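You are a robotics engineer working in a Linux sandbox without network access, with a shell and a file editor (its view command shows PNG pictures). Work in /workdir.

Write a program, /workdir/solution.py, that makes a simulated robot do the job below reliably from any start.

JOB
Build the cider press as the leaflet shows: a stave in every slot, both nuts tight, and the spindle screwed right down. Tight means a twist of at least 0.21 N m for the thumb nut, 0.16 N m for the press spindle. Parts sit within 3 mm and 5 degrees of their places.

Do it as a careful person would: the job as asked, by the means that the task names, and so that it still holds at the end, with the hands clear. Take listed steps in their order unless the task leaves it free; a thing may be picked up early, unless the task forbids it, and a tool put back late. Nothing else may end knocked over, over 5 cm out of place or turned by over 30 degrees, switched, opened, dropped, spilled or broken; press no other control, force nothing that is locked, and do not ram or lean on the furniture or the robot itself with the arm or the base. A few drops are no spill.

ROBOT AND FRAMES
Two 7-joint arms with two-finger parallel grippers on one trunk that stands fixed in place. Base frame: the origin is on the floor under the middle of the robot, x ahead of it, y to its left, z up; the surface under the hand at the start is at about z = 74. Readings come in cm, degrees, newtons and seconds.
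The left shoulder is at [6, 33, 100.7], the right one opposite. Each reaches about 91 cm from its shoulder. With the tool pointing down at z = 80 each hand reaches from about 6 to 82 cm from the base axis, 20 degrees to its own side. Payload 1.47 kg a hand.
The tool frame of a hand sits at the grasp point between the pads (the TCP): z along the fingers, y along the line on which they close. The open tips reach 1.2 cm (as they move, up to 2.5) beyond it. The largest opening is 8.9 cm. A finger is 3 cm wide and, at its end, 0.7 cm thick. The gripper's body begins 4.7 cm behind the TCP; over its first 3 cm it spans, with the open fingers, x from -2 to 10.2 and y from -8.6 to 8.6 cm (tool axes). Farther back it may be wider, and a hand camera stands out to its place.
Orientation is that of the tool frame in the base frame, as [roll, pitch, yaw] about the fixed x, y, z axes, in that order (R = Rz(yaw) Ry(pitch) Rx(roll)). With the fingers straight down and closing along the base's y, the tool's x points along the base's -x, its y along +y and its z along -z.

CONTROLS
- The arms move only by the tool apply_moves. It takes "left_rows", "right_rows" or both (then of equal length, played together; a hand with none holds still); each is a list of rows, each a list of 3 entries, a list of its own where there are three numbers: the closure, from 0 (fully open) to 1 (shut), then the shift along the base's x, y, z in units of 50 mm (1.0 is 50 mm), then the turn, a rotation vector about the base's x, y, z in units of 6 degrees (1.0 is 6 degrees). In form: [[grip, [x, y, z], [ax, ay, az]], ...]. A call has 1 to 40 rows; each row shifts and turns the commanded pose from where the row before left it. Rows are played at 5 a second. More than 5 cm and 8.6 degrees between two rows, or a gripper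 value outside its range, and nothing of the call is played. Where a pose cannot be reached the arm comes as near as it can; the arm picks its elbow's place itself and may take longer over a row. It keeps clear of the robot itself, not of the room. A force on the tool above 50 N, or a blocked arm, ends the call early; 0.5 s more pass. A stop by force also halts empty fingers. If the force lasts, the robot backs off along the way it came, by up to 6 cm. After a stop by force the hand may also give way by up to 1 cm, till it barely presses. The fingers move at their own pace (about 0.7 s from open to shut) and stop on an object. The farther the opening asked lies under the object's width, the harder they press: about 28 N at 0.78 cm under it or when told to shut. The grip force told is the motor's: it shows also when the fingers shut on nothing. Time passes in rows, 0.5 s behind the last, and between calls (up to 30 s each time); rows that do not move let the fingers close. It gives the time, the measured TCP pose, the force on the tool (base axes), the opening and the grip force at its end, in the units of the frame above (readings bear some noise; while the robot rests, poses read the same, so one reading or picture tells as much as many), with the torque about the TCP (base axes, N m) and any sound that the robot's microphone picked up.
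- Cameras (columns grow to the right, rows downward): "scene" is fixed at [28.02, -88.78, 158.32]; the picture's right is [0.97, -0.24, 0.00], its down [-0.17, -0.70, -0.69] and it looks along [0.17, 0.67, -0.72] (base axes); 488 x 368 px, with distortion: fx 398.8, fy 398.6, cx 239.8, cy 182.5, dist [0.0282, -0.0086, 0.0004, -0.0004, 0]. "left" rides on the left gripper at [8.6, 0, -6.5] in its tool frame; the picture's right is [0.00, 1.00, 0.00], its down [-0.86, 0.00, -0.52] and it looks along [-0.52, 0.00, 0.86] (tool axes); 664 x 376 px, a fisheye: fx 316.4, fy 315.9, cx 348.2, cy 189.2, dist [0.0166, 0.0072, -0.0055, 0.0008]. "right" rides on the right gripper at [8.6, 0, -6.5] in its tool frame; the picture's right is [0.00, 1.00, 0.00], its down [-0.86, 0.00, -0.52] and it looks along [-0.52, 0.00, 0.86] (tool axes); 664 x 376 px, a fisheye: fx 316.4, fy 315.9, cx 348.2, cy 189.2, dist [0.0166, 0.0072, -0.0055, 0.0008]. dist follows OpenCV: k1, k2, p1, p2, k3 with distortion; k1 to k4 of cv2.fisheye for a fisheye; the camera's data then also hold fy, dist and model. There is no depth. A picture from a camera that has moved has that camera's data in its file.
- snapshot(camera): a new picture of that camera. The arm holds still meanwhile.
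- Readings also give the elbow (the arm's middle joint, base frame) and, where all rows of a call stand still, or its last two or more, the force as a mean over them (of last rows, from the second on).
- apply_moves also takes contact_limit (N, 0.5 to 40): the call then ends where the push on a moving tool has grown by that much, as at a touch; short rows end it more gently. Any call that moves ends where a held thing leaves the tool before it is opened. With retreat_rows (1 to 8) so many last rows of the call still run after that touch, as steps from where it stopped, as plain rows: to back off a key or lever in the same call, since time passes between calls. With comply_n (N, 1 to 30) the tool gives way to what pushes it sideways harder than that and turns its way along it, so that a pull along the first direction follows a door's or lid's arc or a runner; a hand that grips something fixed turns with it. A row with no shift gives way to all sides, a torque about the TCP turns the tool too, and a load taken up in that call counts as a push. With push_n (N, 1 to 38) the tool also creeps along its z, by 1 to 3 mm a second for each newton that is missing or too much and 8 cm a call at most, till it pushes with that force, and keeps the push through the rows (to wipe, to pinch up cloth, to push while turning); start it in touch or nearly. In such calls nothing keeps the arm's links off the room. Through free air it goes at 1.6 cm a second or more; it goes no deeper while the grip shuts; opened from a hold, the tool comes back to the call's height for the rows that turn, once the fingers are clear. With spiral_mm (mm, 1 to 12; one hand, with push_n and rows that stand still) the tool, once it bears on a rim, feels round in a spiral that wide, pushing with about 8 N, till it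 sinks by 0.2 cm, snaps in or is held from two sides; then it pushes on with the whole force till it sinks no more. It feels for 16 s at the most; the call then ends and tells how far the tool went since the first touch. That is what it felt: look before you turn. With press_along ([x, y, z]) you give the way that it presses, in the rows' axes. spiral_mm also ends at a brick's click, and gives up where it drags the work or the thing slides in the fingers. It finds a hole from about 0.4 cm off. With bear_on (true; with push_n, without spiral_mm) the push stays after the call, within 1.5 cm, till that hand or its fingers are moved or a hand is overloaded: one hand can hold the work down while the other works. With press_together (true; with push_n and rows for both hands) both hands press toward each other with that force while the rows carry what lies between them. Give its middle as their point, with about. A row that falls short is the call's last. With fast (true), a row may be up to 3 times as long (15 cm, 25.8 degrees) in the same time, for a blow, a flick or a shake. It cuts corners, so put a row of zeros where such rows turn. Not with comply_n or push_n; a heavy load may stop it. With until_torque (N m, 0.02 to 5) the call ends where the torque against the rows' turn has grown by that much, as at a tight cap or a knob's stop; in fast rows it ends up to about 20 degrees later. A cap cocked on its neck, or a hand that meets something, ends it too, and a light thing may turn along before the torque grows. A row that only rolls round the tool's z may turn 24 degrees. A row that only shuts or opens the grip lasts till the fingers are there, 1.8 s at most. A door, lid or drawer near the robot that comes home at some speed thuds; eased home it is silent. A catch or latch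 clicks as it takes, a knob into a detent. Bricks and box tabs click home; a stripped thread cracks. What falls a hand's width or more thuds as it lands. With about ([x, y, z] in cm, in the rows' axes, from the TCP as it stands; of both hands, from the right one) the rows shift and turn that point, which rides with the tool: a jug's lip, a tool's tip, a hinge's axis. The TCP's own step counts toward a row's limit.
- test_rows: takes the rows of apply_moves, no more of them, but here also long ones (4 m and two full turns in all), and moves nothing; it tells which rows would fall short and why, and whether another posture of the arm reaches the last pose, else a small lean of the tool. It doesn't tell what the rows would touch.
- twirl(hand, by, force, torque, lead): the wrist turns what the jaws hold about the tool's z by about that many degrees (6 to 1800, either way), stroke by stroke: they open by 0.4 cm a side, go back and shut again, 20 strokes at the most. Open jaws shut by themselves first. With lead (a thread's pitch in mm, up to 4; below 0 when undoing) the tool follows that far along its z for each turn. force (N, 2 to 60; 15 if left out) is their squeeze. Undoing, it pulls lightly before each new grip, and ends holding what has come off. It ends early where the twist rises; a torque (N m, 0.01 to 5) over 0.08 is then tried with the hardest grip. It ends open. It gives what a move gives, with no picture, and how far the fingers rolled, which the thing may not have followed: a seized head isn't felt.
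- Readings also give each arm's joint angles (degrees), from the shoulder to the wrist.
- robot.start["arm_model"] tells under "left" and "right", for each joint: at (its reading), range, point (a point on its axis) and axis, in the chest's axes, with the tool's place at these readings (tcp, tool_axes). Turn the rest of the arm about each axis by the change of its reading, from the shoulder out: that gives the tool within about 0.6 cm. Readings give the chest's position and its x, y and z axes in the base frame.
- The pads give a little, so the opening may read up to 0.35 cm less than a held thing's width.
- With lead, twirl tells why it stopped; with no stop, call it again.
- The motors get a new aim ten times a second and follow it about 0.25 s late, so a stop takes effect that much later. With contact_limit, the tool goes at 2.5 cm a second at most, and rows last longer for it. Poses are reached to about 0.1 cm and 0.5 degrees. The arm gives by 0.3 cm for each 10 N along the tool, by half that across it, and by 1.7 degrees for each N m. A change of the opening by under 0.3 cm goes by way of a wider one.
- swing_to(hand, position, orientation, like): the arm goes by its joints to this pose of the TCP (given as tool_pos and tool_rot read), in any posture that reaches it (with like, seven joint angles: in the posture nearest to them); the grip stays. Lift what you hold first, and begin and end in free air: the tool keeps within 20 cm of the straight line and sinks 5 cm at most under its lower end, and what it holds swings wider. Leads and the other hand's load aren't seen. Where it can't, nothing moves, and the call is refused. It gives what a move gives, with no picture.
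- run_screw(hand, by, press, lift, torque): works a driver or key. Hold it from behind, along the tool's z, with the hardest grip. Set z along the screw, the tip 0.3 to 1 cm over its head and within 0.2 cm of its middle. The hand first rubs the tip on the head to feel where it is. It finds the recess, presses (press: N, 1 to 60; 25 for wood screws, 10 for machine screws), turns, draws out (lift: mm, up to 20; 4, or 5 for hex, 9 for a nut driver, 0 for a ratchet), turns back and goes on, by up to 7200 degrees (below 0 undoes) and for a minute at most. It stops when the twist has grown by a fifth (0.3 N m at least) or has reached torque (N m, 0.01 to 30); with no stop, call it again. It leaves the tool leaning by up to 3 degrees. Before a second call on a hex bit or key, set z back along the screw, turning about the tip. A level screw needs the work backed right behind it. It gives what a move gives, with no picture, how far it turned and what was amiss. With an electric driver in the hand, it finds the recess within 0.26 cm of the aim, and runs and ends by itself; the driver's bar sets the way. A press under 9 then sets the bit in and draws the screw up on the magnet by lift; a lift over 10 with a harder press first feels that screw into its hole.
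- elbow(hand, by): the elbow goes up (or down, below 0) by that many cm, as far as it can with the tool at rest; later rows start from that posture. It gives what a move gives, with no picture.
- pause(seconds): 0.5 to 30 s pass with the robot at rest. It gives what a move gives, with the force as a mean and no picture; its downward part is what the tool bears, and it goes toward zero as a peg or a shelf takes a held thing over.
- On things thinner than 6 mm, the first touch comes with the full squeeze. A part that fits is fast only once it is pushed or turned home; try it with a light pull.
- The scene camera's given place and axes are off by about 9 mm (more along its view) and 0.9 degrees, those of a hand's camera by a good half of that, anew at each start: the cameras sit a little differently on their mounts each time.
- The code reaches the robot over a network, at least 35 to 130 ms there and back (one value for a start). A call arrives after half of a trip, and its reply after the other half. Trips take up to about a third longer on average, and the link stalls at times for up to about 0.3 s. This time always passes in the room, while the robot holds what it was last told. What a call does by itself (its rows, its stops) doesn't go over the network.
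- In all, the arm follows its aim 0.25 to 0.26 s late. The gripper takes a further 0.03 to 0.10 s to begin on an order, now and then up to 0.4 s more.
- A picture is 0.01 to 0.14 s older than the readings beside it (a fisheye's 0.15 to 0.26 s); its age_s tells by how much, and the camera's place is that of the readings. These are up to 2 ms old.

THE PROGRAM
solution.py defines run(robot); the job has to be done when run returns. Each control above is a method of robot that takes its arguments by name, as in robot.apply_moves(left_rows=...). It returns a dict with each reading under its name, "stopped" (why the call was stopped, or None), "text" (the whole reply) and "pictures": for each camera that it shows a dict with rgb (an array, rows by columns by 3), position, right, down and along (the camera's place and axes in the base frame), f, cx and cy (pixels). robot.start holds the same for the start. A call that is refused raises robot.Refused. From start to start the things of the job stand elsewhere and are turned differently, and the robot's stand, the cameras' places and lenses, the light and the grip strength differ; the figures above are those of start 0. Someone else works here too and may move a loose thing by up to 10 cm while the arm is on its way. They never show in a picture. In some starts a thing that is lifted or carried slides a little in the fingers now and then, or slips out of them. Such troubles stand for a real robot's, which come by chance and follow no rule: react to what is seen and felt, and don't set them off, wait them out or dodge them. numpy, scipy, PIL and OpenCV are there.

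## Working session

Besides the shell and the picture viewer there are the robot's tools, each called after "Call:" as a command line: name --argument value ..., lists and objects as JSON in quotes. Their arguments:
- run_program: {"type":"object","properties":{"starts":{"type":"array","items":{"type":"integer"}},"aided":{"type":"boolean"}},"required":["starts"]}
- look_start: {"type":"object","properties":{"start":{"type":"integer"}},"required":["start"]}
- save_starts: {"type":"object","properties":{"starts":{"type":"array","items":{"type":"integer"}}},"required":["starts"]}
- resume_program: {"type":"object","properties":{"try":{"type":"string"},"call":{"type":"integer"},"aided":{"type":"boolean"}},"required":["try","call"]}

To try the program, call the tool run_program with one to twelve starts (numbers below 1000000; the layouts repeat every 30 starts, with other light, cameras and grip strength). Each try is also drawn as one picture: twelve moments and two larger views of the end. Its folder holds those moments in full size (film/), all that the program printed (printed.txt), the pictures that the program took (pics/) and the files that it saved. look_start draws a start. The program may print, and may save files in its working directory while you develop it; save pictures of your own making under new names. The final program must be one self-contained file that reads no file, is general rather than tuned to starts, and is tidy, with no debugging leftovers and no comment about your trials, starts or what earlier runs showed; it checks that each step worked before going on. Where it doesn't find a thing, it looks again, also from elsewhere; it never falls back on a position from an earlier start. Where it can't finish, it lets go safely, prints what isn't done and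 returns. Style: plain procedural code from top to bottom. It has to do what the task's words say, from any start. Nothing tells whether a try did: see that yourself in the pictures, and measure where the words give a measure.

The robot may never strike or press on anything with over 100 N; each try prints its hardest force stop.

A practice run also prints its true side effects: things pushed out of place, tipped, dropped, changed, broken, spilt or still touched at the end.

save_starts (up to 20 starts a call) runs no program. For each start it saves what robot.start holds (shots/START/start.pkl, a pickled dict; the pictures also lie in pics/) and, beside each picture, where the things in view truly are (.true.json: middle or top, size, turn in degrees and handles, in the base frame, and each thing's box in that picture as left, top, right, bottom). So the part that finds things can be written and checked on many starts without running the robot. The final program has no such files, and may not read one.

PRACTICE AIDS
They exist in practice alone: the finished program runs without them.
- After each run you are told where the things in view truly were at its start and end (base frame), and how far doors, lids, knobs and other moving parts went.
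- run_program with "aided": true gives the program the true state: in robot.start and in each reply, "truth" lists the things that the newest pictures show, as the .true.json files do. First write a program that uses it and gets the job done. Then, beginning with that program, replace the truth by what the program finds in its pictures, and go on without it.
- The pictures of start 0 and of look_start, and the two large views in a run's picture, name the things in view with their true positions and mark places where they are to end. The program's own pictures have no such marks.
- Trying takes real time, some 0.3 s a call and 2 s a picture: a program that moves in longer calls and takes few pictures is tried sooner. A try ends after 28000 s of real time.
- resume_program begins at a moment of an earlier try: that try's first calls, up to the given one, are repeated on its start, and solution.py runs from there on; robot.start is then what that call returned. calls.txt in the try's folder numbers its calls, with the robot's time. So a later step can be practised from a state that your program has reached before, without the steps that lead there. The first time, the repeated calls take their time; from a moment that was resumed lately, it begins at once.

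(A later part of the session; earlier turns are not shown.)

```bash
cd /workdir && cat src/25_motion.py src/90_run.py
```

```text
# ---------------------------------------------------------------- room to move

def height_map(margin, without=()):
    """The height of whatever stands on the table, grown by margin, in cells of a millimetre."""
    heights = np.full((1500, 2000), TABLE, np.float32)
    clouds = [apply(thing['pose'], points) for thing in state['things']
              if not any(thing is other for other in without) for points in thing['model']['clouds']]
    for points in sorted(clouds, key=lambda points: points[:, 2].max()):
        outline = cv2.convexHull(np.round(points[:, 1::-1] * 10 + [1000, 100]).astype(np.int32))
        top = float(points[:, 2].max() + margin)
        cv2.fillConvexPoly(heights, outline, top)
        cv2.polylines(heights, [outline], True, top, max(1, int(20 * margin)))
    return heights


def map_cells(points):
    return tuple(np.clip(points[..., :2] * 10 + [100.5, 1000.5], 0, [1499, 1999]).astype(int).T)


def lift_needed(heights, pose, points):
    """How far points that ride with the pose must rise to be above the map; below 0 if they are."""
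    points = apply(pose, points)
    return (heights[map_cells(points)] - points[:, 2]).max()


@functools.lru_cache(64)
def hand_points(*widths):
    """Points of the fingers and of the rest of the hand at these openings, in the tool frame."""
    fingers = [cloud(solid, .4) for width in widths for solid in finger_solids(width)]
    knuckles = [cloud(solid, 1.) for width in widths for solid in knuckle_solids(width)]
    return np.concatenate(fingers), np.concatenate(knuckles + [cloud(solid, 1.4) for solid in HAND_BODY])


def forearm_points(hand, tool):
    """Points under the wrist and the forearm at their lowest, in the tool frame."""
    home = apply(inv(tool), shoulder(hand))
    wrist = np.r_[7.6 * home[:2] / np.hypot(*home[:2]), -24.7]
    elbow = (home + wrist) / 2 + tool[2, :3] * (np.sqrt(max(65 ** 2 - ((home - wrist) ** 2).sum(), 0)) / 2 - 5)
    line = wrist + np.linspace(0, .7, 12)[:, None] * (elbow - wrist)
    under = [turn(z=yaw)[:3, 0] * out - UP * drop for yaw in range(0, 360, 60) for out, drop in ((2.5, 6), (5.5, 3))]
    return (line[:, None] + np.array(under) @ tool[:3, :3]).reshape(-1, 3)


def sweep(hand, start, end, roll):
    """Poses from start to end, turning the way that the wrist's range allows; roll is the wrist's at the start."""
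    side = HANDS[hand]
    (lean, yaw), end_lean = lean_and_yaw(start), lean_and_yaw(end)[0]
    yaw += side * 360 * round((roll - side * (yaw - heading(start[:3, 3] - shoulder(hand)))) / 360)
    end_yaw = heading(end[:3, 3] - shoulder(hand)) + side * wrist_roll(hand, end)
    turning = np.hypot(end_yaw - yaw, np.linalg.norm(end_lean - lean))
    count = int(max(np.linalg.norm((end - start)[:3, 3]) / 1.3, turning / 4)) + 2
    return [shift(*(start + (end - start) * t)[:3, 3]) @ turn(*(lean + (end_lean - lean) * t))
            @ pointing_down(yaw + (end_yaw - yaw) * t) for t in np.linspace(0, 1, count)]


def sweeps(hand, start, end, roll):
    """The direct sweep, then some that bend aside over the table, and last one that leads by the middle."""
    direct = sweep(hand, start, end, roll)
    yield direct
    bends = []
    for distance, yaw in itertools.product((8, 16, 26), range(0, 360, 30)):
        place = start[:3, 3] + distance * turn(z=yaw)[:3, 0]
        pose = direct[int(len(direct) * distance / (distance + np.linalg.norm(end[:3, 3] - place) + 1e-6))]
        swing = heading(place - shoulder(hand)) - heading(pose[:3, 3] - shoulder(hand))
        if on_table(place, 3.):
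            bends.append(shift(*place[:2], pose[2, 3]) @ turn(z=swing) @ shift(*-pose[:3, 3]) @ pose)
    for bend in bends + [shift(48, 22 * HANDS[hand], 100) @ pointing_down(180)]:
        yield sweep(hand, start, bend, roll) + sweep(hand, bend, end, wrist_roll(hand, bend))[1:]


def on_table(place, margin):
    """Whether a place lies within the part of the table on which the things stood."""
    low, high = state['table']
    return (place[:2] > low + margin).all() and (place[:2] < high - margin).all()


def arch(hand, poses, heights, points):
    """The poses raised to the lowest arch that clears the map, or None if that is out of reach."""
    levels = [pose[2, 3] + max(lift_needed(heights, pose, np.r_[points, forearm_points(hand, pose)]), 0)
              for pose in poses]
    levels = ndimage.maximum_filter1d(levels, 5)
    levels = np.minimum(np.maximum.accumulate(levels), np.maximum.accumulate(levels[::-1])[::-1])
    raised = [shift(z=level - pose[2, 3]) @ pose for level, pose in zip(levels, poses)]
    return raised if min(spare_reach(hand, pose) for pose in raised) > -.5 else None


def route(hand, target):
    """Poses that lead to the target, or to the lowest clear pose above it.

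    A load is carried low, round things rather than over them where that is not much farther.
    """
    held, start = state['held'].get(hand), tool_pose(hand)
    points = np.concatenate([*hand_points(opening(hand)), *([apply(held['grip'], points_of(held))] if held else [])])
    heights = np.maximum(height_map(TRAVEL_MARGIN, without=[held]), TABLE + 2)
    floor = min(start[2, 3], target[2, 3])
    least, best = np.inf, None
    for poses in sweeps(hand, start, target, state['now'][hand + '_joint angles'][6] + 180):
        if held:
            poses = arch(hand, [shift(z=floor - pose[2, 3]) @ pose for pose in poses], heights, points)
        else:
            poses = arch(hand, poses, heights + 2, points) or arch(hand, poses, heights, points)
        if poses:
            places = np.array(poses)[:, :3, 3]
            cost = np.linalg.norm(np.diff(places[:, :2], axis=0), axis=1) @ (places[1:, 2] - floor + 2) + len(poses)
            if cost < least:
                least, best = cost, poses
            if not held:
                break
    if not best:
        raise Mishap('there is no clear way for the %s hand' % hand)
    end = shift(z=max(lift_needed(heights, target, np.r_[points, forearm_points(hand, target)]), 0)) @ target
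    return best[:-1:2] + [best[-1], end]


# ---------------------------------------------------------------- moving

def call(name, **arguments):
    """Calls the robot, keeps its readings and follows what the hands hold."""
    try:
        reply = getattr(state['robot'], name)(**arguments)
    except state['robot'].Refused as refusal:
        raise Mishap('the robot refused: %s' % refusal)
    state['now'].update(reply)
    for hand, part in list(state['held'].items()):
        part['pose'] = tool_pose(hand) @ part['grip']
        if opening(hand) < .5:
            del state['held'][hand]
            raise Mishap('the %s has slipped out of the fingers' % part['kind'])
    return reply


def tool_pose(hand):
    pose = shift(*state['now'][hand + '_tool_pos'])
    pose[:3, :3] = Rotation.from_euler('xyz', state['now'][hand + '_tool_rot'], degrees=True).as_matrix()
    return pose


def opening(hand):
    return state['now'][hand + '_gripper_width']


def still_rows(hand, count):
    return {hand + '_rows': [[state['closure'][hand], [0, 0, 0], [0, 0, 0]]] * count}


def set_fingers(hand, width):
    state['closure'][hand] = float(np.clip(1 - width / FULL_OPEN, 0, 1))
    call('apply_moves', **still_rows(hand, 3))


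def move(hand, poses, step=1., rest=0, **options):
    """Takes the tool through the poses, step cm a row at most; gives the reason if it was stopped.

    Rows count from the commanded pose, which the tool meets only roughly. So that pose is kept track of, and
    pulled part of the way to each reading.
    """
    rows, last = [], state['aim'].pop(hand, tool_pose(hand))
    for pose in poses:
        way, angle = (pose - last)[:3, 3], rotvec(pose @ inv(last))
        count = int(max(np.linalg.norm(way) / step, np.linalg.norm(angle) / 8.2)) + 1
        rows += [[state['closure'][hand], list(way / count / 5), list(angle / count / 6)]] * count
        last = pose
    rows += still_rows(hand, rest)[hand + '_rows']
    for first in range(0, len(rows), 40):
        stopped = call('apply_moves', **{hand + '_rows': rows[first:first + 40]}, **options)['stopped']
        if stopped:
            dev_note('stopped', stopped[:300] if 'as was asked' not in stopped else '')  # DEV
            return stopped
    error = inv(last) @ tool_pose(hand)
    if np.linalg.norm(error[:3, 3]) < .4 and 'push_n' not in options:
        state['aim'][hand] = last @ nudge(.3 * six_of(error))
    return None


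def rise(hand, height, **options):
    return move(hand, [shift(z=height) @ state['aim'].get(hand, tool_pose(hand))], **options)


def feel(name, hand, **arguments):
    """A call in which the robot chooses the tool's way itself."""
    state['aim'].pop(hand, None)
    return call(name, **arguments, **(dict(hand=hand) if name == 'twirl' else still_rows(hand, 5)))


def travel(hand, target):
    poses, loaded = route(hand, target), hand in state['held']
    stopped = poses[0][2, 3] > tool_pose(hand)[2, 3] + .3 and move(hand, poses[:1], step=1. if loaded else 2.)
    stopped = stopped or move(hand, poses[1:-1], step=2.7) or move(hand, poses[-1:], step=2., rest=3)
    if stopped:
        raise Mishap('the %s hand was stopped on its way: %s' % (hand, stopped))
    error = inv(poses[-1]) @ tool_pose(hand)
    dev_note('joints', hand, state['now'][hand + '_joint angles'])  # DEV
    if np.linalg.norm(error[:3, 3]) > 1.5 or angle_of(error) > 5:
        dev_note('short', dev_six(poses[-1]), dev_six(error), state['now'][hand + '_joint angles'], [l for l in state['now']['text'].splitlines() if 'reach' in l])  # DEV
        raise Mishap('the %s hand fell short of its aim' % hand)


def park(hand):
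    """Takes the hand aside, and the arm back into the plain posture, out of which it drifts as it works."""
    dev_note('park', hand, state['now'][hand + '_joint angles'])  # DEV
    pose = shift(55, 56 * HANDS[hand], 112) @ pointing_down(205 * HANDS[hand])
    try:
        travel(hand, pose)
    except Mishap:
        if np.linalg.norm((tool_pose(hand) - pose)[:3, 3]) > 12:
            raise
    state['aim'].pop(hand, None)
    state['out'].discard(hand)
    call('swing_to', hand=hand, position=pose[:3, 3].tolist(), like=[-25, 14, 0, 74, 0, 92, 0],
         orientation=Rotation.from_matrix(pose[:3, :3]).as_euler('xyz', degrees=True).tolist())
    dev_note('   parked', state['now'][hand + '_joint angles'])  # DEV


def use(hand):
    """Clears the table of the other hand. An upper arm that has twisted would lose reach, so it is set right."""
    for other in state['out'] - {hand}:
        park(other)
    if abs(state['now'][hand + '_joint angles'][2]) > 35:
        park(hand)
    state['out'].add(hand)


# ---------------------------------------------------------------- the job

def install(kind, goal, thread=None):
    """Brings a part of this kind to the goal, and screws it down if it has a thread. Mishaps are put right."""
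    loose = [thing for thing in state['things'] if thing['kind'] == kind and thing['status'] != 'installed']
    for _ in range(24):
        missing = [thing for thing in state['things'] if thing['status'] == 'missing']
        placed = [part for part in loose if sits(part, goal)]
        try:
            if state['held']:
                set_down(*state['held'])
            elif missing:
                search(missing[0])
            elif not placed:
                choice = choose(loose, goal)
                if choice:
                    carry(choice)
                else:
                    drag(loose)
            else:
                if thread:
                    screw(placed[0], *thread)
                placed[0]['status'] = 'installed'
                return placed[0]
        except Mishap as mishap:
            print('Trying again, as %s.' % mishap)
            dev_note('MISHAP', mishap)  # DEV
    raise Trouble('the %s is not in its place after many tries' % kind)


def fill_slots(base):
    """Puts a stave in every slot, the far ones first. Then each is checked from all round, and put back if gone."""
    slots = [base @ turn(z=30 * k) @ shift(6, 0, 3) @ turn(z=90) for k in range(12)]
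    filled = [(slot, install('stave', slot)) for slot in sorted(slots, key=lambda slot: -slot[0, 3])]
    views = views_round(nearer_hand(base[:3, 3]), apply(base, [0, 0, 10]), 24)
    dev_note('BASKET', len(views), [round(support(IN_PRESS['stave'], stave['pose'], views, known_besides(stave)), 2) for _, stave in filled])  # DEV
    for slot, stave in filled:
        if support(IN_PRESS['stave'], stave['pose'], views, known_besides(stave)) < .27:
            stave['status'] = 'missing'
            install('stave', slot)


def build(undone):
    """The leaflet's steps in their order; each is struck off the list once it is done."""
    base = state['base']['pose']
    plate = install('plate', base @ shift(z=DECK))
    undone.remove('plate')
    # Parts that go on the stem draw the plate with them, so they are aimed between it and the middle of the base.
    axis = shift(*(plate['pose'] - base)[:2, 3] / 2) @ base
    install('spacer', axis @ shift(z=DECK + 1.43))
    undone.remove('spacer')
    install('thrust block', axis @ shift(z=DECK + 4.45))
    undone.remove('thrust block')
    fill_slots(base)
    undone.remove('staves')
    install('hoop', base @ shift(z=11.55))
    undone.remove('hoop')
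    install('beam', base @ shift(z=15) @ turn(z=90))
    undone.remove('beam')
    for side in 1, -1:
        install('nut', base @ shift(0, side * POST, 18), (TABLE + 17.25, .125, .3))
    undone.remove('nuts')
    install('spindle', base @ shift(z=SPINDLE_START), (TABLE + 12.72, .4, .24))
    undone.remove('spindle')


def clear_away():
    """Lets go of whatever is still held, on the table if that can be reached, and takes the hands aside."""
    for hand in list(state['held']):
        with contextlib.suppress(Trouble):
            set_down(hand)
        if state['held'].pop(hand, None):
            with contextlib.suppress(Trouble):
                rise(hand, TABLE - tool_pose(hand)[2, 3], step=.5, contact_limit=TOUCH)
                set_fingers(hand, opening(hand) + NARROW_GAP)
    for hand in list(state['out']):
        with contextlib.suppress(Trouble):
            park(hand)


def run(robot):
    state.clear()
    state.update(robot=robot, now=dict(robot.start), things=[], base=None, held={}, aim={}, out=set(HANDS),
                 closure=dict.fromkeys(HANDS, 0.), mount=dict.fromkeys(HANDS, CAMERA_MOUNT),
                 table=(np.zeros(2), np.zeros(2)), random=np.random.default_rng(0))
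    for hand in HANDS:
        add_thing('arm base', shift(*shoulder(hand)[:2], TABLE))
    undone = ['plate', 'spacer', 'thrust block', 'staves', 'hoop', 'beam', 'nuts', 'spindle']
    try:
        survey()
        pickle.dump(dev_world(), open('world.pkl', 'wb'))  # DEV
        build(undone)
        print('The press is built.')
        dev_side_view()  # DEV
    except Trouble as trouble:
        print('Stopping, as %s. Not done: %s.' % (trouble, ', '.join(undone)))
        dev_note('TROUBLE', trouble)  # DEV
    clear_away()
```

```bash
cd /workdir && cat src/60_handle.py
```

```text
# ---------------------------------------------------------------- keeping track of parts

def sight(part, views, half=3., least=0.):
    """Finds a standing part again near where it was, a stave by its rack; gives how far it has moved, or None.

    A move of less than least is taken for an error of measuring.
    """
    thing = part.get('rack', part)
    staves = [other for other in state['things'] if other.get('rack') is thing]
    model = rack_shape([stave['at'] for stave in staves]) if staves else part['model']
    before = thing['pose']
    pose = find(model, views, before[:2, 3], (half, half), own=[thing, *staves], expected=before)
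    if pose is None:
        return None
    period, yaw = thing['model']['period'], rotvec(inv(before) @ pose)[2]
    pose = pose @ turn(z=-period * round(yaw / period) if period else -yaw)
    corners = model['edges'][:, 0]
    moved = np.linalg.norm(apply(pose, corners) - apply(before, corners), axis=1).max()
    dev_note('sight', thing['kind'], round(moved, 2), dev_six(pose))  # DEV
    if moved >= least:
        thing['pose'] = pose
        for stave in staves:
            stave['pose'] = pose @ shift(*stave['at'], 1.)
    return moved


def known_besides(part):
    return [thing for thing in landmarks() if thing is not part]


def locate(part, views, centre, half):
    """Finds a part in the pictures, however it lies; gives how well they bear that out, 0 if it is not there."""
    if 'rack' in part:
        sight(part, views, half)
    model, known, heights = part['model'], known_besides(part), height_map(.5, [part])
    poses = hunt(model, views, known, centre, half)
    poses += [pose @ upside_down(model) for pose in poses] + [part['pose'], part['origin']]
    poses = [fit(model, pose, views, [.5, .5, .5, 5, 5, 5], reaches=(3, 2.5, 1.5, 1.5))[0] for pose in poses]
    # Of poses that fit alike, one that rests on something wins, and then an upright one.
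    pose = max(poses, key=lambda pose: (edge_hits(model, pose, views, known) - .45).sum()
               * (30 + pose[2, 2] + 20 * np.clip(lift_needed(heights, pose, points_of(part)), -1, 0)))
    dev_note('   evidence', [(round((edge_hits(model, f, views, known) - .45).sum()), round(f[2, 2], 1)) for f in poses])  # DEV
    dev_note('locate', part['kind'], round(support(model, pose, views, known), 2), apply(pose, model['middle']), 'tilt', round(np.degrees(np.arccos(np.clip(pose[2, 2], -1, 1))), 1))  # DEV
    dev_truth(part, pose)  # DEV
    borne = support(model, pose, views, known)
    if borne < .52:
        return 0
    part['pose'] = shift(z=max(TABLE - apply(pose, model['edges'][:, 0])[:, 2].min(), 0)) @ pose
    part.pop('rack', None)
    return borne


def review(views, place):
    """Loose parts near the place count as missing if the pictures do not show them where they were."""
    for part in state['things']:
        if (part['kind'] in PARTS and part['status'] in ('standing', 'astray') and 'rack' not in part
                and np.hypot(*(middle_of(part) - place)[:2]) < 15):
            hits = edge_hits(part['model'], part['pose'], views, known_besides(part))
            dev_note('review', part['kind'], round(len(hits) / len(part['model']['edges']), 1), round(hits.mean(), 2))  # DEV
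            if len(hits) > len(part['model']['edges']) and hits.mean() < .3:
                part.update(status='missing', origin=part['pose'])


def nearer_hand(place):
    return min(HANDS, key=lambda hand: np.linalg.norm(place - shoulder(hand)) - 10 * (hand in state['out']))


def look_round(part, place):
    """Looks for a part from all round a place, and again from round the part if it is farther off or in doubt."""
    for _ in range(2):
        views = views_round(nearer_hand(place), place, 26)
        borne = len(views) > 1 and locate(part, views, place, 20.)
        if not borne:
            return False
        review(views, place)
        place, before = middle_of(part), place
        if borne > .7 and np.linalg.norm(place - before) < 11:
            break
    return True


def search(part):
    """Looks for a missing part where it was last, below that, where it came from, and on the whole table."""
    for hand in state['out']:
        rise(hand, 5.)
    last = middle_of(part)
    below = [np.r_[last[:2], TABLE + 5]] if last[2] > TABLE + 10 else []
    found = any(look_round(part, place) for place in [last, *below, part['origin'][:3, 3]])
    for turn_number in range(2):
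        found = found or (locate(part, overview(turn_number), state['base']['pose'][:3, 3], 60.)
                          and look_round(part, middle_of(part)))
    if not found:
        raise Trouble('the %s is nowhere to be seen' % part['kind'])
    part['status'] = 'astray'


def fit_height(hand, model, pose, offsets, yaws=(0,)):
    """Measures in a new picture where along the vertical a part is; gives its pose and how well that is borne out."""
    views = [look(hand)]
    pose = best_of(model, [shift(z=z) @ pose @ turn(z=yaw) for z in offsets for yaw in yaws], views)
    freedom = [.03, .03, .2, 0, 0, 5 * (len(yaws) > 1)]
    return fit(model, pose, views, freedom, axes=shift(*pose[:3, 3]), reaches=(2.5, 1.5, 1.5))


def sits(part, goal):
    """Whether the part was seen upright at the goal, or screwed in below it.

    Parts that no slot, stud or thread centres must be seen to lie truer than the rest.
    """
    error = middle_of(part) - apply(goal, part['model']['middle'])
    slack = {'plate': .13, 'spacer': .13, 'thrust block': .13, 'hoop': .16}.get(part['kind'], .25)
    return np.hypot(*error[:2]) < slack and -2 < error[2] < .4 and part['pose'][2, 2] > np.cos(np.radians(5))


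# ---------------------------------------------------------------- handling parts

TOUCH = 4.


def grasp(choice):
    """Comes down on the chosen part and grips it. A standing part is checked in a picture on the way and below."""
    hand, part, width = choice['hand'], choice['part'], choice['width']
    standing = part['status'] == 'standing'
    part.update(status='missing', origin=part['pose'])
    use(hand)
    set_fingers(hand, width + choice['gap'])
    travel(hand, shift(z=HOVER) @ part['pose'] @ choice['turned'] @ choice['tool'])
    moved = sight(part, [look(hand)]) if standing else 0
    if moved is not None and moved < .5:
        tool = part['pose'] @ choice['turned'] @ choice['tool']
        if (move(hand, [shift(z=1.) @ tool], step=.5, contact_limit=TOUCH)
                or move(hand, [tool], step=.3, rest=3, contact_limit=TOUCH)):
            raise Mishap('the fingers touched something on their way down to the %s' % part['kind'])
        moved = sight(part, [look(hand)], least=.5) if standing else 0
    if moved is None or moved >= .5:
        part['status'] = 'missing' if moved is None else 'standing'
        raise Mishap('the %s is not where it was' % part['kind'])
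    # The pads centre the part and set it square, so only errors in their own plane remain.
    error = inv(tool_pose(hand)) @ tool
    dev_note('grip error', dev_six(error))  # DEV
    part['grip'] = nudge(six_of(error) * [1, 0, 1, 0, 1, 0]) @ inv(choice['tool'])
    set_fingers(hand, 0)
    if abs(choice['turned'][2, 2]) < .99:
        # A part that the pads are to tilt can swing round only as it is lifted.
        dev_note('cocked', opening(hand), state['now'][hand + '_force'])  # DEV
        rise(hand, 3., step=.4, rest=3)
    dev_note('gripped', opening(hand), state['now'][hand + '_gripper_force'], state['now'][hand + '_force'])  # DEV
    if not -.4 < opening(hand) - width < .3:
        set_fingers(hand, width + choice['gap'])
        raise Mishap('the fingers did not close on the %s as expected' % part['kind'])
    if standing and part['kind'] == 'hoop':
        # Pads that shut on its wall swing it a little.
        pose = fit(part['model'], part['pose'], [look(hand)], flat_freedom(part['model']))[0]
        before = part['grip']  # DEV
        part['grip'] = shift(*(inv(tool_pose(hand)) @ pose - part['grip'])[:3, 3]) @ part['grip']
        dev_note('swung', (part['grip'] - before)[:3, 3])  # DEV
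    part.pop('rack', None)
    state['held'][hand] = part


def tip_out(hand, pivot, way):
    """Frees a held part whose rim is pinched at the pivot: it is tipped up, drawn the way out and laid flat again."""
    tool, out = tool_pose(hand), unit((middle_of(state['held'][hand]) - pivot) * [1, 1, 0])
    tipped = [shift(*(pivot + out * angle / 80)) @ turn(*angle * np.cross(out, UP)) @ shift(*-pivot) @ tool
              for angle in range(0, 29, 4)]
    move(hand, tipped + [way @ pose for pose in tipped[::-1]], step=.2, contact_limit=7 * TOUCH)
    dev_note('   tipped out', (tool_pose(hand) - tool)[:3, 3], state['now'][hand + '_force'])  # DEV


def draw_out(hand):
    """Slides a held part out from under the base's tray or spout, on which it would catch if lifted straight."""
    part, base, tool = state['held'][hand], state['base'], tool_pose(hand)
    points, over = apply(part['pose'], points_of(part)), height_map(.3, known_besides(base))
    if points[:, 2].min() > TABLE + .5 or lift_needed(over, np.eye(4), points) < 1:
        return
    spout = apply(base['pose'], SPOUT_TIP)
    at_spout = np.linalg.norm(points - spout, axis=1).min() < 1.5
    heights, outward = height_map(.3, [part]), heading(middle_of(part) - base['pose'][:3, 3])
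    points = np.r_[points, apply(tool, np.concatenate(hand_points(opening(hand))))]
    for distance, aside in itertools.product(np.arange(1., 9.), (0, 15, -15, 30, -30)):
        way = shift(*distance * turn(z=outward + aside)[:2, 0])
        if lift_needed(heights, way, points) < .3 and spare_reach(hand, way @ tool) > -.5:
            dev_note('DRAW OUT', part['kind'], way[:3, 3], at_spout)  # DEV
            if move(hand, [way @ tool], step=.2, contact_limit=TOUCH if at_spout else 3 * TOUCH) and at_spout:
                tip_out(hand, spout, way)
            return


def ease_down(hand, target, point):
    """Comes down to the target in guarded steps, till point (tool frame) lies true or something is touched."""
    height = (tool_pose(hand) - target)[2, 3]
    for left in [height] * bool(height > 1.5) + [left for left in (1., .4) if left < height] + [0] * 3:
        aim = shift(z=left) @ target
        stopped = move(hand, [aim], step=.5 if left > .5 else .2, contact_limit=TOUCH)
        error = apply(tool_pose(hand), point) - apply(aim, point)
        if stopped or (left == 0 and np.hypot(*error[:2]) < .06):
            break
    dev_note('   ease', round(left, 1), error, rotvec(tool_pose(hand) @ inv(aim)))  # DEV


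def depth_left(part, goal):
    return (part['pose'] - goal)[2, 3]


def slide_in(hand, part, goal, lead):
    """Lowers the held part onto its seat, feeling for the way in where it catches; True once it is there."""
    for _ in range(4):
        touched = rise(hand, -depth_left(part, goal) - (.5 if lead else 9.), step=.13, contact_limit=TOUCH)
        caught = depth_left(part, goal)
        dev_note('slide', round(caught, 2), state['now'][hand + '_force'], state['now'][hand + '_torque'])  # DEV
        if lead and not touched:
            raise Mishap('the %s did not meet its seat' % part['kind'])
        if not lead or caught < min(.6 * lead, 1.1):
            return True
        if part['kind'] == 'stave':
            rise(hand, -caught, step=.1, contact_limit=2 * TOUCH)
        elif part['kind'] in ('beam', 'nut', 'spindle'):
            feel('apply_moves', hand, push_n=8, spiral_mm=3, press_along=[0, 0, -1])
        dev_note('pushed', round(depth_left(part, goal), 2), state['now'][hand + '_force'], state['now']['stopped'])  # DEV
        if depth_left(part, goal) > caught - .25:
            break
    move(hand, [], rest=3)
    pose, borne = fit_height(hand, part['model'], part['pose'], np.arange(-1.5, .1, .07))
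    dev_note('slid', round((pose - part['pose'])[2, 3], 2), round(borne, 2))  # DEV
    return borne > .5 and (pose - goal)[2, 3] < .25


def let_go(hand):
    del state['held'][hand]
    set_fingers(hand, opening(hand) + NARROW_GAP)
    rise(hand, 3., rest=3)


def insert(hand, goal, lead):
    """Brings the held part over the goal, lines it up and slides it in."""
    part = state['held'][hand]
    travel(hand, shift(z=lead + 1.5) @ goal @ inv(part['grip']))
    for aside in 0, .15, -.15, .3, -.3:
        ease_down(hand, shift(z=lead + .7) @ goal @ shift(aside) @ inv(part['grip']), part['grip'][:3, 3])
        if lead and depth_left(part, goal) > lead + 3:
            rise(hand, 3.)
            raise Mishap('the %s touched something high above its place' % part['kind'])
        if slide_in(hand, part, goal, lead):
            return
        rise(hand, lead + 1.2 - depth_left(part, goal), step=.5, rest=3)
    raise Mishap('the %s does not go into its place' % part['kind'])


def put(hand, goal, lead):
    """Puts the held part at the goal, lets go and checks it in a picture."""
    part = state['held'][hand]
    way = (goal - part['pose'])[:3, 3]
    if part['kind'] == 'hoop' and (np.abs(way) < [.6, .6, .15]).all():
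        # It is on the staves already, and lifting it might draw one of them out.
        ease_down(hand, shift(*way[:2]) @ tool_pose(hand), part['grip'][:3, 3])
    else:
        insert(hand, goal, lead)
    let_go(hand)
    model, reaches = IN_PRESS[part['kind']], (6, 4, 2.5, 1.5) if part['kind'] == 'hoop' else (3, 2, 1.5)
    pose, borne = fit(model, goal, [look(hand)], flat_freedom(model, .3, 2), reaches=reaches)
    dev_note('check', part['kind'], round(borne, 2), dev_six(inv(goal) @ pose))  # DEV
    part['pose'] = pose
    if borne > .4 and sits(part, goal):
        part['status'] = 'standing'


def set_down(hand):
    """Puts what the hand holds on a free place of the table."""
    call('pause', seconds=1.)
    use(hand)
    part = state['held'][hand]
    grip, maps = (opening(hand), inv(part['grip']), 0), surroundings([part])
    for goals in filter(None, free_poses(part)):
        cost, goal = best_pose(hand, goals, grip, NARROW_GAP, maps, 3.)
        if cost < np.inf:
            return put(hand, goal, 0.)
    raise Trouble('there is no free place for the %s' % part['kind'])


def carry(choice):
    """Takes the chosen part to the chosen goal; a grip that fails is remembered."""
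    part = choice['part']
    dev_note('PLAN', part['kind'], choice['hand'], round(choice['cost'], 1), choice['width'], choice['gap'], 'lead', choice['lead'], 'leans', [round(np.degrees(np.arccos(np.clip(-(p @ choice['tool'])[2, 2], -1, 1)))) for p in (part['pose'] @ choice['turned'], choice['goal'])], dev_six(choice['goal']))  # DEV
    part.setdefault('failed', []).append(part['pose'] @ choice['turned'] @ choice['tool'])
    grasp(choice)
    draw_out(choice['hand'])
    put(choice['hand'], choice['goal'], choice['lead'])
    part['failed'].pop()


def drag(parts):
    """Draws one of the parts out into the open under the fingertips."""
    choice = next(filter(None, (plan_drag(part) for part in parts if 'rack' not in part)), None)
    if not choice:
        raise Trouble('no hand can bring the %s to its place' % parts[0]['kind'])
    part, hand, tool, way = choice
    dev_note('DRAG', part['kind'], hand, middle_of(part), way, 'lean', round(np.linalg.norm(lean_and_yaw(tool)[0])))  # DEV
    part.update(status='missing', origin=part['pose'])
    use(hand)
    set_fingers(hand, 0)
    travel(hand, shift(z=HOVER) @ tool)
    if not move(hand, [shift(z=1.) @ tool], step=.5, contact_limit=TOUCH):
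        rise(hand, -2., step=.13, contact_limit=TOUCH)
    dev_note('   touched', (tool_pose(hand) - tool)[:3, 3], state['now'][hand + '_force'])  # DEV
    move(hand, [shift(*way) @ tool_pose(hand)], step=.25, push_n=4, press_along=[0, 0, -1])
    dev_note('   dragged', (tool_pose(hand) - tool)[:3, 3], state['now'][hand + '_force'])  # DEV
    part['pose'] = shift(*way) @ part['pose']


# ---------------------------------------------------------------- screwing

def screw(part, tight, pitch, torque):
    """Turns a nut or the spindle down, a turn at a time, till it bears the torque at the height tight."""
    kind, model = part['kind'], IN_PRESS[part['kind']]
    grip, maps = top_grips(kind)[0], surroundings([part])
    starts = {hand: best_pose(hand, alike(kind, part['pose']), grip, WIDE_GAP, maps, 3.) for hand in HANDS}
    hand = min(HANDS, key=lambda hand: starts[hand][0] + .4 * (hand not in state['out']))
    use(hand)
    set_fingers(hand, grip[0] + WIDE_GAP)
    travel(hand, shift(z=3.) @ starts[hand][1] @ grip[1])
    part.update(status='missing', origin=part['pose'], pose=shift(*part['pose'][:3, 3]))
    stopped = None
    for _ in range(16):
        pose, borne = fit_height(hand, model, part['pose'], np.arange(-.6, .5, .07), range(0, model['period'] or 1, 6))
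        dev_note('screw', kind, round(borne, 2), round(pose[2, 3] - tight, 2), dev_six(pose))  # DEV
        if borne < .35:
            raise Mishap('the %s is not seen on its thread' % kind)
        part['pose'] = pose
        down = pose[2, 3] < tight + .22
        if down and stopped and 'torque' in stopped:
            rise(hand, 3.)
            return
        # A stop short of the end is a thread that jams: it is eased by half a turn.
        by = -180 if stopped and not down else 360
        tool = best_pose(hand, alike(kind, pose), grip, WIDE_GAP, maps, 0.)[1] @ grip[1]
        move(hand, [tool], step=.5, contact_limit=TOUCH)
        move(hand, [tool], rest=1)
        stopped = feel('twirl', hand, by=by, lead=np.sign(by) * pitch * 10, torque=torque)['stopped']
        dev_note('twirl', by, stopped, dev_six(inv(tool) @ tool_pose(hand)), state['now'][hand + '_joint angles'][6])  # DEV
        set_fingers(hand, grip[0] + WIDE_GAP)
    raise Trouble('the %s does not come tight' % kind)
```

```bash
cd /workdir && grep -v "picture\|candidate\|evidence" runs/039_start426/log.txt | tail -n +95 | cut -c1-220 | head -220; cat runs/039_start426/printed.txt | head -30
```

```text
[117 217s] PLAN spacer right 0.8 4.8 1.6 lead 4.7 leans [10, 10] [  58.55   -0.01   80.23   -0.     -0.   -150.01]
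[120 223s] joints right [14.3, 17.2, 28.3, 117.5, -9.8, 58.0, 3.5]
[121 223s] sight spacer 0.05 [40.76 -3.02 74.    0.    0.   -0.5 ]
[124 228s] sight spacer 0.04 [40.72 -3.04 74.    0.    0.   -0.5 ]
[124 228s] grip error [ 0.04  0.04  0.12 -0.16  0.2   0.2 ]
[125 230s] gripped 4.7 27.6 [-1.1, 0.2, 0.1]
[127 234s] DEV DROP at [ 59.04   0.19  89.62 170.71  46.21 -14.98] 8 12
[128 236s] MISHAP the spacer has slipped out of the fingers
[133 245s] joints right [31.9, 29.7, -1.4, 62.3, 0.9, 88.2, 128.4]
[136 249s] joints right [26.7, 35.6, 7.7, 52.9, -4.6, 91.9, 66.0]
[139 253s] joints right [13.6, 10.6, 20.5, 95.0, -4.6, 60.3, 3.0]
[142 257s] joints right [19.5, 37.5, 26.7, 52.6, -16.0, 92.9, -56.8]
[145 261s] joints right [10.8, 34.1, 37.4, 61.3, -19.7, 90.4, -119.0]
[146 261s] hunt scores [0.53 0.53 0.53 0.53 0.53]
[146 261s] locate spacer 0.92 [49.78 -6.73 76.09] tilt 20.0
[146 261s] park right [10.8, 34.1, 37.4, 61.3, -19.7, 90.4, -119.0]
[148 272s] joints right [-25.7, 14.7, 0.7, 73.0, 0.0, 92.1, 0.0]
[149 273s]    parked [-25.8, 14.7, 0.6, 73.2, 0.0, 91.9, -0.2]
[152 281s] joints right [5.4, 8.2, 28.3, 112.9, -4.4, 59.6, -125.3]
[155 285s] joints right [11.1, 11.2, 23.0, 108.9, -5.2, 60.8, -59.9]
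[158 289s] joints right [15.9, 12.7, 16.3, 106.4, -4.0, 61.7, 2.8]
[161 293s] joints right [20.0, 10.5, 10.1, 109.0, -2.1, 60.6, 65.0]
[164 297s] joints right [24.1, 7.5, 5.8, 112.6, -0.7, 60.1, 129.4]
[165 297s] hunt scores [0.56 0.55 0.55 0.55 0.55]
[165 297s] locate spacer 0.8 [49.75 -6.77 76.07] tilt 19.5
[165 297s] PLAN spacer right 1.4 4.8 1.6 lead 4.7 leans [20, 0] [  58.55   -0.01   80.23   -0.     -0.   -150.01]
[168 308s] joints right [21.1, 8.5, 10.4, 135.0, -26.9, 20.4, 27.7]
[170 314s] grip error [ 0.01  0.    0.07  0.03 -0.    0.04]
[171 315s] gripped 4.8 28.1 [-0.5, 0.4, 0.2]
[171 315s] DRAW OUT spacer [-2.37 -1.83  0.  ] False
[175 325s] joints right [20.9, 33.5, 15.0, 83.6, -9.1, 63.9, 7.4]
[177 327s]    ease 0 [-0.05 -0.02 -0.05] [ 0.05 -0.09  0.11]
[179 337s] stopped 
[179 337s] slide -0.06 [-0.5, -0.5, 0.6] [-0.01, 0.0, -0.01]
[182 341s] check spacer 0.61 [ 0.06  0.07  0.    0.    0.   -0.  ]
[182 341s] PLAN thrust block right 1.0 3.75 1.6 lead 1.7 leans [0, 0] [  58.55   -0.01   83.25   -0.     -0.   -150.01]
[186 351s] joints right [-10.0, 1.9, -9.2, 137.4, 0.5, 41.0, -3.9]
[187 351s] sight thrust block 0.03 [ 45.5  -46.73  74.     0.     0.    -0.5 ]
[190 356s] sight thrust block 0.04 [ 45.49 -46.77  74.     0.     0.    -0.5 ]
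[190 356s] grip error [ 0.03 -0.06  0.03 -0.3  -0.2  -0.1 ]
[191 358s] gripped 3.74 27.8 [0.4, 0.0, -0.6]
[194 366s] joints right [21.0, 33.3, 14.8, 83.8, -9.2, 63.8, 7.4]
[196 368s]    ease 0 [ 0.    0.05 -0.01] [ 0.36 -0.02 -0.28]
[197 373s] stopped 
[197 373s] slide -0.15 [-1.0, 0.2, -1.3] [-0.01, 0.02, 0.01]
[200 377s] check thrust block 0.87 [-0.06 -0.04  0.    0.    0.   -0.  ]
[200 377s] PLAN beam left 1.3 3.6 1.6 lead 3.6 leans [0, 0] [58.5  -0.01 89.    0.    0.   89.99]
[200 377s] park right [20.8, 33.3, 14.8, 84.4, -8.7, 63.0, 7.5]
[203 385s] joints right [-15.9, 15.1, -11.4, 73.1, 2.8, 92.0, -2.2]
[204 386s]    parked [-24.6, 14.7, -0.6, 73.2, 0.0, 92.0, 0.0]
[207 392s] joints left [-10.1, 37.4, 6.7, 85.8, -4.9, 57.1, -5.0]
[208 392s] sight beam 0.09 [68.12 38.49 74.    0.    0.   -3.06]
[211 398s] sight beam 0.07 [68.04 38.51 74.    0.    0.   -3.08]
[211 398s] grip error [-0.03  0.13  0.09  0.    0.1   0.16]
[212 399s] gripped 3.63 28.1 [-0.5, 0.3, 0.9]
[214 406s] DEV DROP at [  61.65    4.16   97.05  140.27 -112.38    0.27] 20 25
[215 408s] MISHAP the beam has slipped out of the fingers
[220 416s] joints left [7.2, 20.9, 40.0, 72.6, -27.2, 85.2, -111.7]
[223 420s] joints left [1.0, 31.7, 32.2, 53.8, -3.0, 92.1, -64.4]
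[226 424s] joints left [8.0, 12.8, 23.1, 80.7, -6.0, 72.5, 3.5]
[229 428s] joints left [28.2, 29.1, 13.5, 53.9, -21.2, 93.9, 75.2]
[232 432s] joints left [12.4, 17.2, 6.9, 73.2, 10.7, 81.8, 120.5]
[233 432s] hunt scores [0.33 0.31 0.31 0.3  0.3 ]
[233 432s] locate beam 0.53 [75.03 12.16 77.24] tilt 109.1
[236 441s] joints left [6.1, 38.1, 4.7, 70.6, 10.7, 63.5, 118.5]
[239 447s] joints left [32.3, 43.3, -1.3, 65.3, -31.1, 68.8, 90.6]
[242 451s] joints left [2.4, 35.2, 20.1, 77.7, -14.2, 54.6, 7.7]
[245 455s] joints left [-23.5, 50.8, 44.9, 67.0, -4.7, 63.9, -73.6]
[248 461s] joints left [1.8, 43.9, 37.6, 68.4, -41.0, 71.3, -105.0]
[249 461s] hunt scores [0.45 0.42 0.42 0.42 0.42]
[249 461s] locate beam 0.74 [75.6  12.11 76.9 ] tilt 85.6
[249 461s] review hoop 2.0 0.77
[249 461s] PLAN beam left 5.4 2.6 1.6 lead 0.0 leans [31, 54] [ 47.81  33.09  86.2   61.86  73.72 -61.86]
[249 461s] park left [1.8, 43.9, 37.6, 68.4, -41.0, 71.3, -105.0]
[252 473s] joints left [-35.1, 15.3, 12.6, 72.8, -3.4, 92.4, 2.1]
[253 474s]    parked [-24.7, 14.9, -0.5, 72.9, 0.0, 92.3, 0.0]
[256 482s] joints left [-7.4, 51.7, 25.6, 69.4, 11.3, 50.9, -66.7]
[258 488s] grip error [ 0.11 -0.14  0.02 -0.17  0.12 -0.26]
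[259 489s] gripped 2.57 28.1 [-0.2, -0.4, 0.4]
[262 497s] joints left [-5.4, 45.9, 4.2, 68.6, 4.8, 119.2, 9.2]
[265 500s]    ease 0 [-0.01  0.   -0.06] [ 0.04  0.09 -0.08]
[266 502s] stopped 
[266 502s] slide -0.33 [0.8, 0.0, 0.6] [0.0, -0.05, 0.0]
[269 506s] check beam 0.57 [-0.23 -0.02 -0.    0.    0.   -0.02]
[274 516s] joints left [6.1, -13.3, -5.6, 118.3, -1.4, 75.1, 129.9]
[277 520s] joints left [11.0, -10.5, -10.3, 115.5, -2.2, 74.8, 65.3]
[280 524s] joints left [15.7, -8.8, -13.3, 113.7, -2.1, 75.1, 1.6]
[283 528s] joints left [20.6, -10.4, -15.9, 115.2, -2.9, 75.0, -60.7]
[286 532s] joints left [29.4, -14.6, -23.3, 118.5, -6.0, 75.1, -122.8]
[287 532s] hunt scores [0.17 0.17 0.17 0.17 0.17]
[287 532s] locate beam 0.14 [48.96 31.47 86.94] tilt 94.3
[291 541s] joints left [12.9, 24.8, -33.6, 90.9, 26.7, 96.5, -156.8]
[294 546s] joints left [43.0, 4.1, -29.7, 113.4, -10.2, 72.4, -49.5]
[298 551s] joints left [34.1, 23.3, -41.0, 86.8, 12.9, 90.4, -9.7]
[301 557s] joints left [53.2, -15.4, -24.9, 137.1, -40.9, 65.1, 113.3]
[304 564s] joints left [42.0, -33.1, -49.2, 141.7, -15.4, 53.3, 133.2]
[305 564s] hunt scores [0.14 0.13 0.13 0.13 0.13]
[305 564s] locate beam 0.18 [48.39 31.72 86.8 ] tilt 95.6
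[305 564s] park left [42.0, -33.1, -49.2, 141.7, -15.4, 53.3, 133.2]
[308 573s] joints left [104.3, -37.1, -96.6, 70.5, -37.8, 101.8, 22.5]
[308 573s] MISHAP the robot refused: it found no way there; nothing moved
[308 573s] park left [104.3, -37.1, -96.6, 70.5, -37.8, 101.8, 22.5]
[310 575s] joints left [103.3, -36.8, -95.9, 71.3, -37.6, 101.4, 22.0]
[310 575s] MISHAP the robot refused: it found no way there; nothing moved
[310 575s] park left [103.3, -36.8, -95.9, 71.3, -37.6, 101.4, 22.0]
[312 578s] joints left [103.7, -37.2, -96.1, 70.7, -37.5, 101.6, 21.9]
[312 578s] MISHAP the robot refused: it found no way there; nothing moved
[312 578s] park left [103.7, -37.2, -96.1, 70.7, -37.5, 101.6, 21.9]
[314 580s] joints left [104.6, -37.1, -96.7, 70.1, -37.8, 102.1, 22.4]
[314 580s] MISHAP the robot refused: it found no way there; nothing moved
[314 580s] park left [104.6, -37.1, -96.7, 70.1, -37.8, 102.1, 22.4]
[316 582s] joints left [103.6, -36.9, -96.1, 70.9, -37.6, 101.6, 21.9]
[316 582s] MISHAP the robot refused: it found no way there; nothing moved
[316 582s] park left [103.6, -36.9, -96.1, 70.9, -37.6, 101.6, 21.9]
[318 584s] joints left [103.8, -36.9, -96.3, 70.7, -37.6, 101.8, 22.4]
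[318 584s] MISHAP the robot refused: it found no way there; nothing moved
[318 584s] park left [103.8, -36.9, -96.3, 70.7, -37.6, 101.8, 22.4]
[320 587s] joints left [103.4, -36.9, -96.0, 71.1, -37.6, 101.3, 22.0]
[320 587s] MISHAP the robot refused: it found no way there; nothing moved
[320 587s] park left [103.4, -36.9, -96.0, 71.1, -37.6, 101.3, 22.0]
[322 589s] joints left [103.8, -36.9, -96.3, 70.7, -37.5, 101.7, 22.4]
[322 589s] MISHAP the robot refused: it found no way there; nothing moved
[322 589s] park left [103.8, -36.9, -96.3, 70.7, -37.5, 101.7, 22.4]
[324 591s] joints left [104.3, -37.1, -96.5, 70.3, -37.7, 102.0, 21.9]
[324 591s] MISHAP the robot refused: it found no way there; nothing moved
[324 591s] park left [104.3, -37.1, -96.5, 70.3, -37.7, 102.0, 21.9]
[326 594s] joints left [103.5, -36.9, -96.2, 71.0, -37.6, 101.4, 22.3]
[326 594s] MISHAP the robot refused: it found no way there; nothing moved
[326 594s] park left [103.5, -36.9, -96.2, 71.0, -37.6, 101.4, 22.3]
[328 596s] joints left [103.6, -36.9, -96.1, 70.9, -37.5, 101.5, 22.4]
[328 596s] MISHAP the robot refused: it found no way there; nothing moved
[328 596s] park left [103.6, -36.9, -96.1, 70.9, -37.5, 101.5, 22.4]
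[330 598s] joints left [103.8, -37.0, -96.2, 70.7, -37.6, 101.8, 21.9]
[330 598s] MISHAP the robot refused: it found no way there; nothing moved
[330 598s] park left [103.8, -37.0, -96.2, 70.7, -37.6, 101.8, 21.9]
[332 601s] joints left [103.2, -36.8, -95.9, 71.2, -37.4, 101.3, 22.4]
[332 601s] MISHAP the robot refused: it found no way there; nothing moved
[332 601s] park left [103.2, -36.8, -95.9, 71.2, -37.4, 101.3, 22.4]
[334 603s] joints left [103.8, -37.1, -96.2, 70.7, -37.6, 101.6, 21.9]
[334 603s] MISHAP the robot refused: it found no way there; nothing moved
[334 603s] park left [103.8, -37.1, -96.2, 70.7, -37.6, 101.6, 21.9]
[336 606s] joints left [104.5, -37.0, -96.7, 70.1, -37.7, 102.2, 22.3]
[336 606s] MISHAP the robot refused: it found no way there; nothing moved
[336 606s] park left [104.5, -37.0, -96.7, 70.1, -37.7, 102.2, 22.3]
[338 608s] joints left [103.7, -36.8, -96.2, 70.8, -37.6, 101.7, 22.3]
[338 608s] MISHAP the robot refused: it found no way there; nothing moved
[338 608s] park left [103.7, -36.8, -96.2, 70.8, -37.6, 101.7, 22.3]
[340 610s] joints left [103.2, -37.1, -95.9, 71.2, -37.4, 101.2, 21.8]
[340 610s] MISHAP the robot refused: it found no way there; nothing moved
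[340 610s] park left [103.2, -37.1, -95.9, 71.2, -37.4, 101.2, 21.8]
[342 612s] joints left [103.7, -36.9, -96.3, 70.8, -37.6, 101.7, 22.3]
[342 612s] MISHAP the robot refused: it found no way there; nothing moved
[342 612s] park left [103.7, -36.9, -96.3, 70.8, -37.6, 101.7, 22.3]
[344 615s] joints left [104.0, -36.9, -96.4, 70.6, -37.6, 101.7, 22.3]
[344 615s] MISHAP the robot refused: it found no way there; nothing moved
[344 615s] park left [104.0, -36.9, -96.4, 70.6, -37.6, 101.7, 22.3]
[346 617s] joints left [103.6, -36.9, -96.1, 71.1, -37.6, 101.4, 21.9]
[346 617s] MISHAP the robot refused: it found no way there; nothing moved
[346 617s] park left [103.6, -36.9, -96.1, 71.1, -37.6, 101.4, 21.9]
[348 619s] joints left [103.9, -37.0, -96.4, 70.6, -37.6, 101.8, 22.2]
[348 619s] MISHAP the robot refused: it found no way there; nothing moved
[348 619s] GAVE UP the beam is not in its place after many tries
[348 619s] PLAN nut left 1.2 2.9 1.6 lead 0.6 leans [0, 0] [ 58.51  10.39  92.     0.     0.   149.99]
[348 619s] park left [103.9, -37.0, -96.4, 70.6, -37.6, 101.8, 22.2]
[350 622s] joints left [104.1, -37.1, -96.5, 70.4, -37.7, 101.8, 22.2]
[350 622s] MISHAP the robot refused: it found no way there; nothing moved
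[350 622s] park left [104.1, -37.1, -96.5, 70.4, -37.7, 101.8, 22.2]
[352 624s] joints left [103.6, -36.9, -96.1, 71.0, -37.5, 101.3, 22.3]
[352 624s] MISHAP the robot refused: it found no way there; nothing moved
[352 624s] park left [103.6, -36.9, -96.1, 71.0, -37.5, 101.3, 22.3]
[354 626s] joints left [103.8, -37.0, -96.3, 70.6, -37.6, 101.8, 21.9]
[354 626s] MISHAP the robot refused: it found no way there; nothing moved
[354 626s] park left [103.8, -37.0, -96.3, 70.6, -37.6, 101.8, 21.9]
[356 629s] joints left [103.5, -36.8, -96.1, 71.1, -37.5, 101.2, 22.5]
[356 629s] MISHAP the robot refused: it found no way there; nothing moved
[356 629s] park left [103.5, -36.8, -96.1, 71.1, -37.5, 101.2, 22.5]
[358 631s] joints left [104.0, -36.8, -96.5, 70.8, -37.7, 101.8, 22.4]
[358 631s] MISHAP the robot refused: it found no way there; nothing moved
[358 631s] park left [104.0, -36.8, -96.5, 70.8, -37.7, 101.8, 22.4]
[360 633s] joints left [103.9, -37.0, -96.3, 70.7, -37.5, 101.7, 22.0]
[360 633s] MISHAP the robot refused: it found no way there; nothing moved
[360 633s] park left [103.9, -37.0, -96.3, 70.7, -37.5, 101.7, 22.0]
[362 636s] joints left [103.5, -36.9, -96.1, 70.8, -37.4, 101.7, 21.9]
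[362 636s] MISHAP the robot refused: it found no way there; nothing moved
[362 636s] park left [103.5, -36.9, -96.1, 70.8, -37.4, 101.7, 21.9]
[364 638s] joints left [103.7, -36.7, -96.3, 71.0, -37.6, 101.4, 22.5]
[364 638s] MISHAP the robot refused: it found no way there; nothing moved
[364 638s] park left [103.7, -36.7, -96.3, 71.0, -37.6, 101.4, 22.5]
[366 640s] joints left [103.7, -37.1, -96.2, 70.7, -37.4, 101.7, 21.9]
[366 640s] MISHAP the robot refused: it found no way there; nothing moved
[366 640s] park left [103.7, -37.1, -96.2, 70.7, -37.4, 101.7, 21.9]
[368 643s] joints left [103.7, -36.7, -96.3, 71.0, -37.6, 101.3, 22.5]
[368 643s] MISHAP the robot refused: it found no way there; nothing moved
[368 643s] park left [103.7, -36.7, -96.3, 71.0, -37.6, 101.3, 22.5]
[370 645s] joints left [103.8, -37.1, -96.2, 70.7, -37.3, 101.8, 22.0]
[370 645s] MISHAP the robot refused: it found no way there; nothing moved
[370 645s] park left [103.8, -37.1, -96.2, 70.7, -37.3, 101.8, 22.0]
[372 647s] joints left [104.2, -37.0, -96.6, 70.5, -37.7, 101.7, 22.3]
[372 647s] MISHAP the robot refused: it found no way there; nothing moved
[372 647s] park left [104.2, -37.0, -96.6, 70.5, -37.7, 101.7, 22.3]
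[374 650s] joints left [103.6, -36.8, -96.2, 70.9, -37.6, 101.6, 21.9]
[374 650s] MISHAP the robot refused: it found no way there; nothing moved
[374 650s] park left [103.6, -36.8, -96.2, 70.9, -37.6, 101.6, 21.9]
[376 652s] joints left [104.3, -37.1, -96.6, 70.2, -37.5, 102.0, 22.2]
[376 652s] MISHAP the robot refused: it found no way there; nothing moved
[376 652s] park left [104.3, -37.1, -96.6, 70.2, -37.5, 102.0, 22.2]
[378 654s] joints left [103.6, -36.8, -96.3, 71.1, -37.6, 101.4, 22.3]
[378 654s] MISHAP the robot refused: it found no way there; nothing moved
[378 654s] park left [103.6, -36.8, -96.3, 71.1, -37.6, 101.4, 22.3]
[380 657s] joints left [103.0, -36.8, -95.8, 71.5, -37.4, 101.0, 22.0]
[380 657s] MISHAP the robot refused: it found no way there; nothing moved
[380 657s] park left [103.0, -36.8, -95.8, 71.5, -37.4, 101.0, 22.0]
[382 659s] joints left [104.3, -36.9, -96.6, 70.4, -37.8, 101.9, 21.9]
[382 659s] MISHAP the robot refused: it found no way there; nothing moved
[382 659s] park left [104.3, -36.9, -96.6, 70.4, -37.8, 101.9, 21.9]
[384 661s] joints left [103.7, -37.0, -96.3, 70.8, -37.4, 101.5, 22.3]
[384 661s] MISHAP the robot refused: it found no way there; nothing moved
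[384 661s] park left [103.7, -37.0, -96.3, 70.8, -37.4, 101.5, 22.3]
[386 664s] joints left [104.2, -36.9, -96.5, 70.5, -37.7, 101.9, 21.9]
[386 664s] MISHAP the robot refused: it found no way there; nothing moved
Trying again, as the plate has slipped out of the fingers.
Trying again, as the spacer has slipped out of the fingers.
Trying again, as the beam has slipped out of the fingers.
Trying again, as the robot refused: it found no way there; nothing moved.
Trying again, as the robot refused: it found no way there; nothing moved.
Trying again, as the robot refused: it found no way there; nothing moved.
Trying again, as the robot refused: it found no way there; nothing moved.
Trying again, as the robot refused: it found no way there; nothing moved.
Trying again, as the robot refused: it found no way there; nothing moved.
Trying again, as the robot refused: it found no way there; nothing moved.
Trying again, as the robot refused: it found no way there; nothing moved.
Trying again, as the robot refused: it found no way there; nothing moved.
Trying again, as the robot refused: it found no way there; nothing moved.
Trying again, as the robot refused: it found no way there; nothing moved.
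Trying again, as the robot refused: it found no way there; nothing moved.
Trying again, as the robot refused: it found no way there; nothing moved.
Trying again, as the robot refused: it found no way there; nothing moved.
Trying again, as the robot refused: it found no way there; nothing moved.
Trying again, as the robot refused: it found no way there; nothing moved.
Trying again, as the robot refused: it found no way there; nothing moved.
Trying again, as the robot refused: it found no way there; nothing moved.
Trying again, as the robot refused: it found no way there; nothing moved.
Trying again, as the robot refused: it found no way there; nothing moved.
Trying again, as the robot refused: it found no way there; nothing moved.
GAVE UP the beam is not in its place after many tries
Trying again, as the robot refused: it found no way there; nothing moved.
Trying again, as the robot refused: it found no way there; nothing moved.
Trying again, as the robot refused: it found no way there; nothing moved.
Trying again, as the robot refused: it found no way there; nothing moved.
Trying again, as the robot refused: it found no way there; nothing moved.
```

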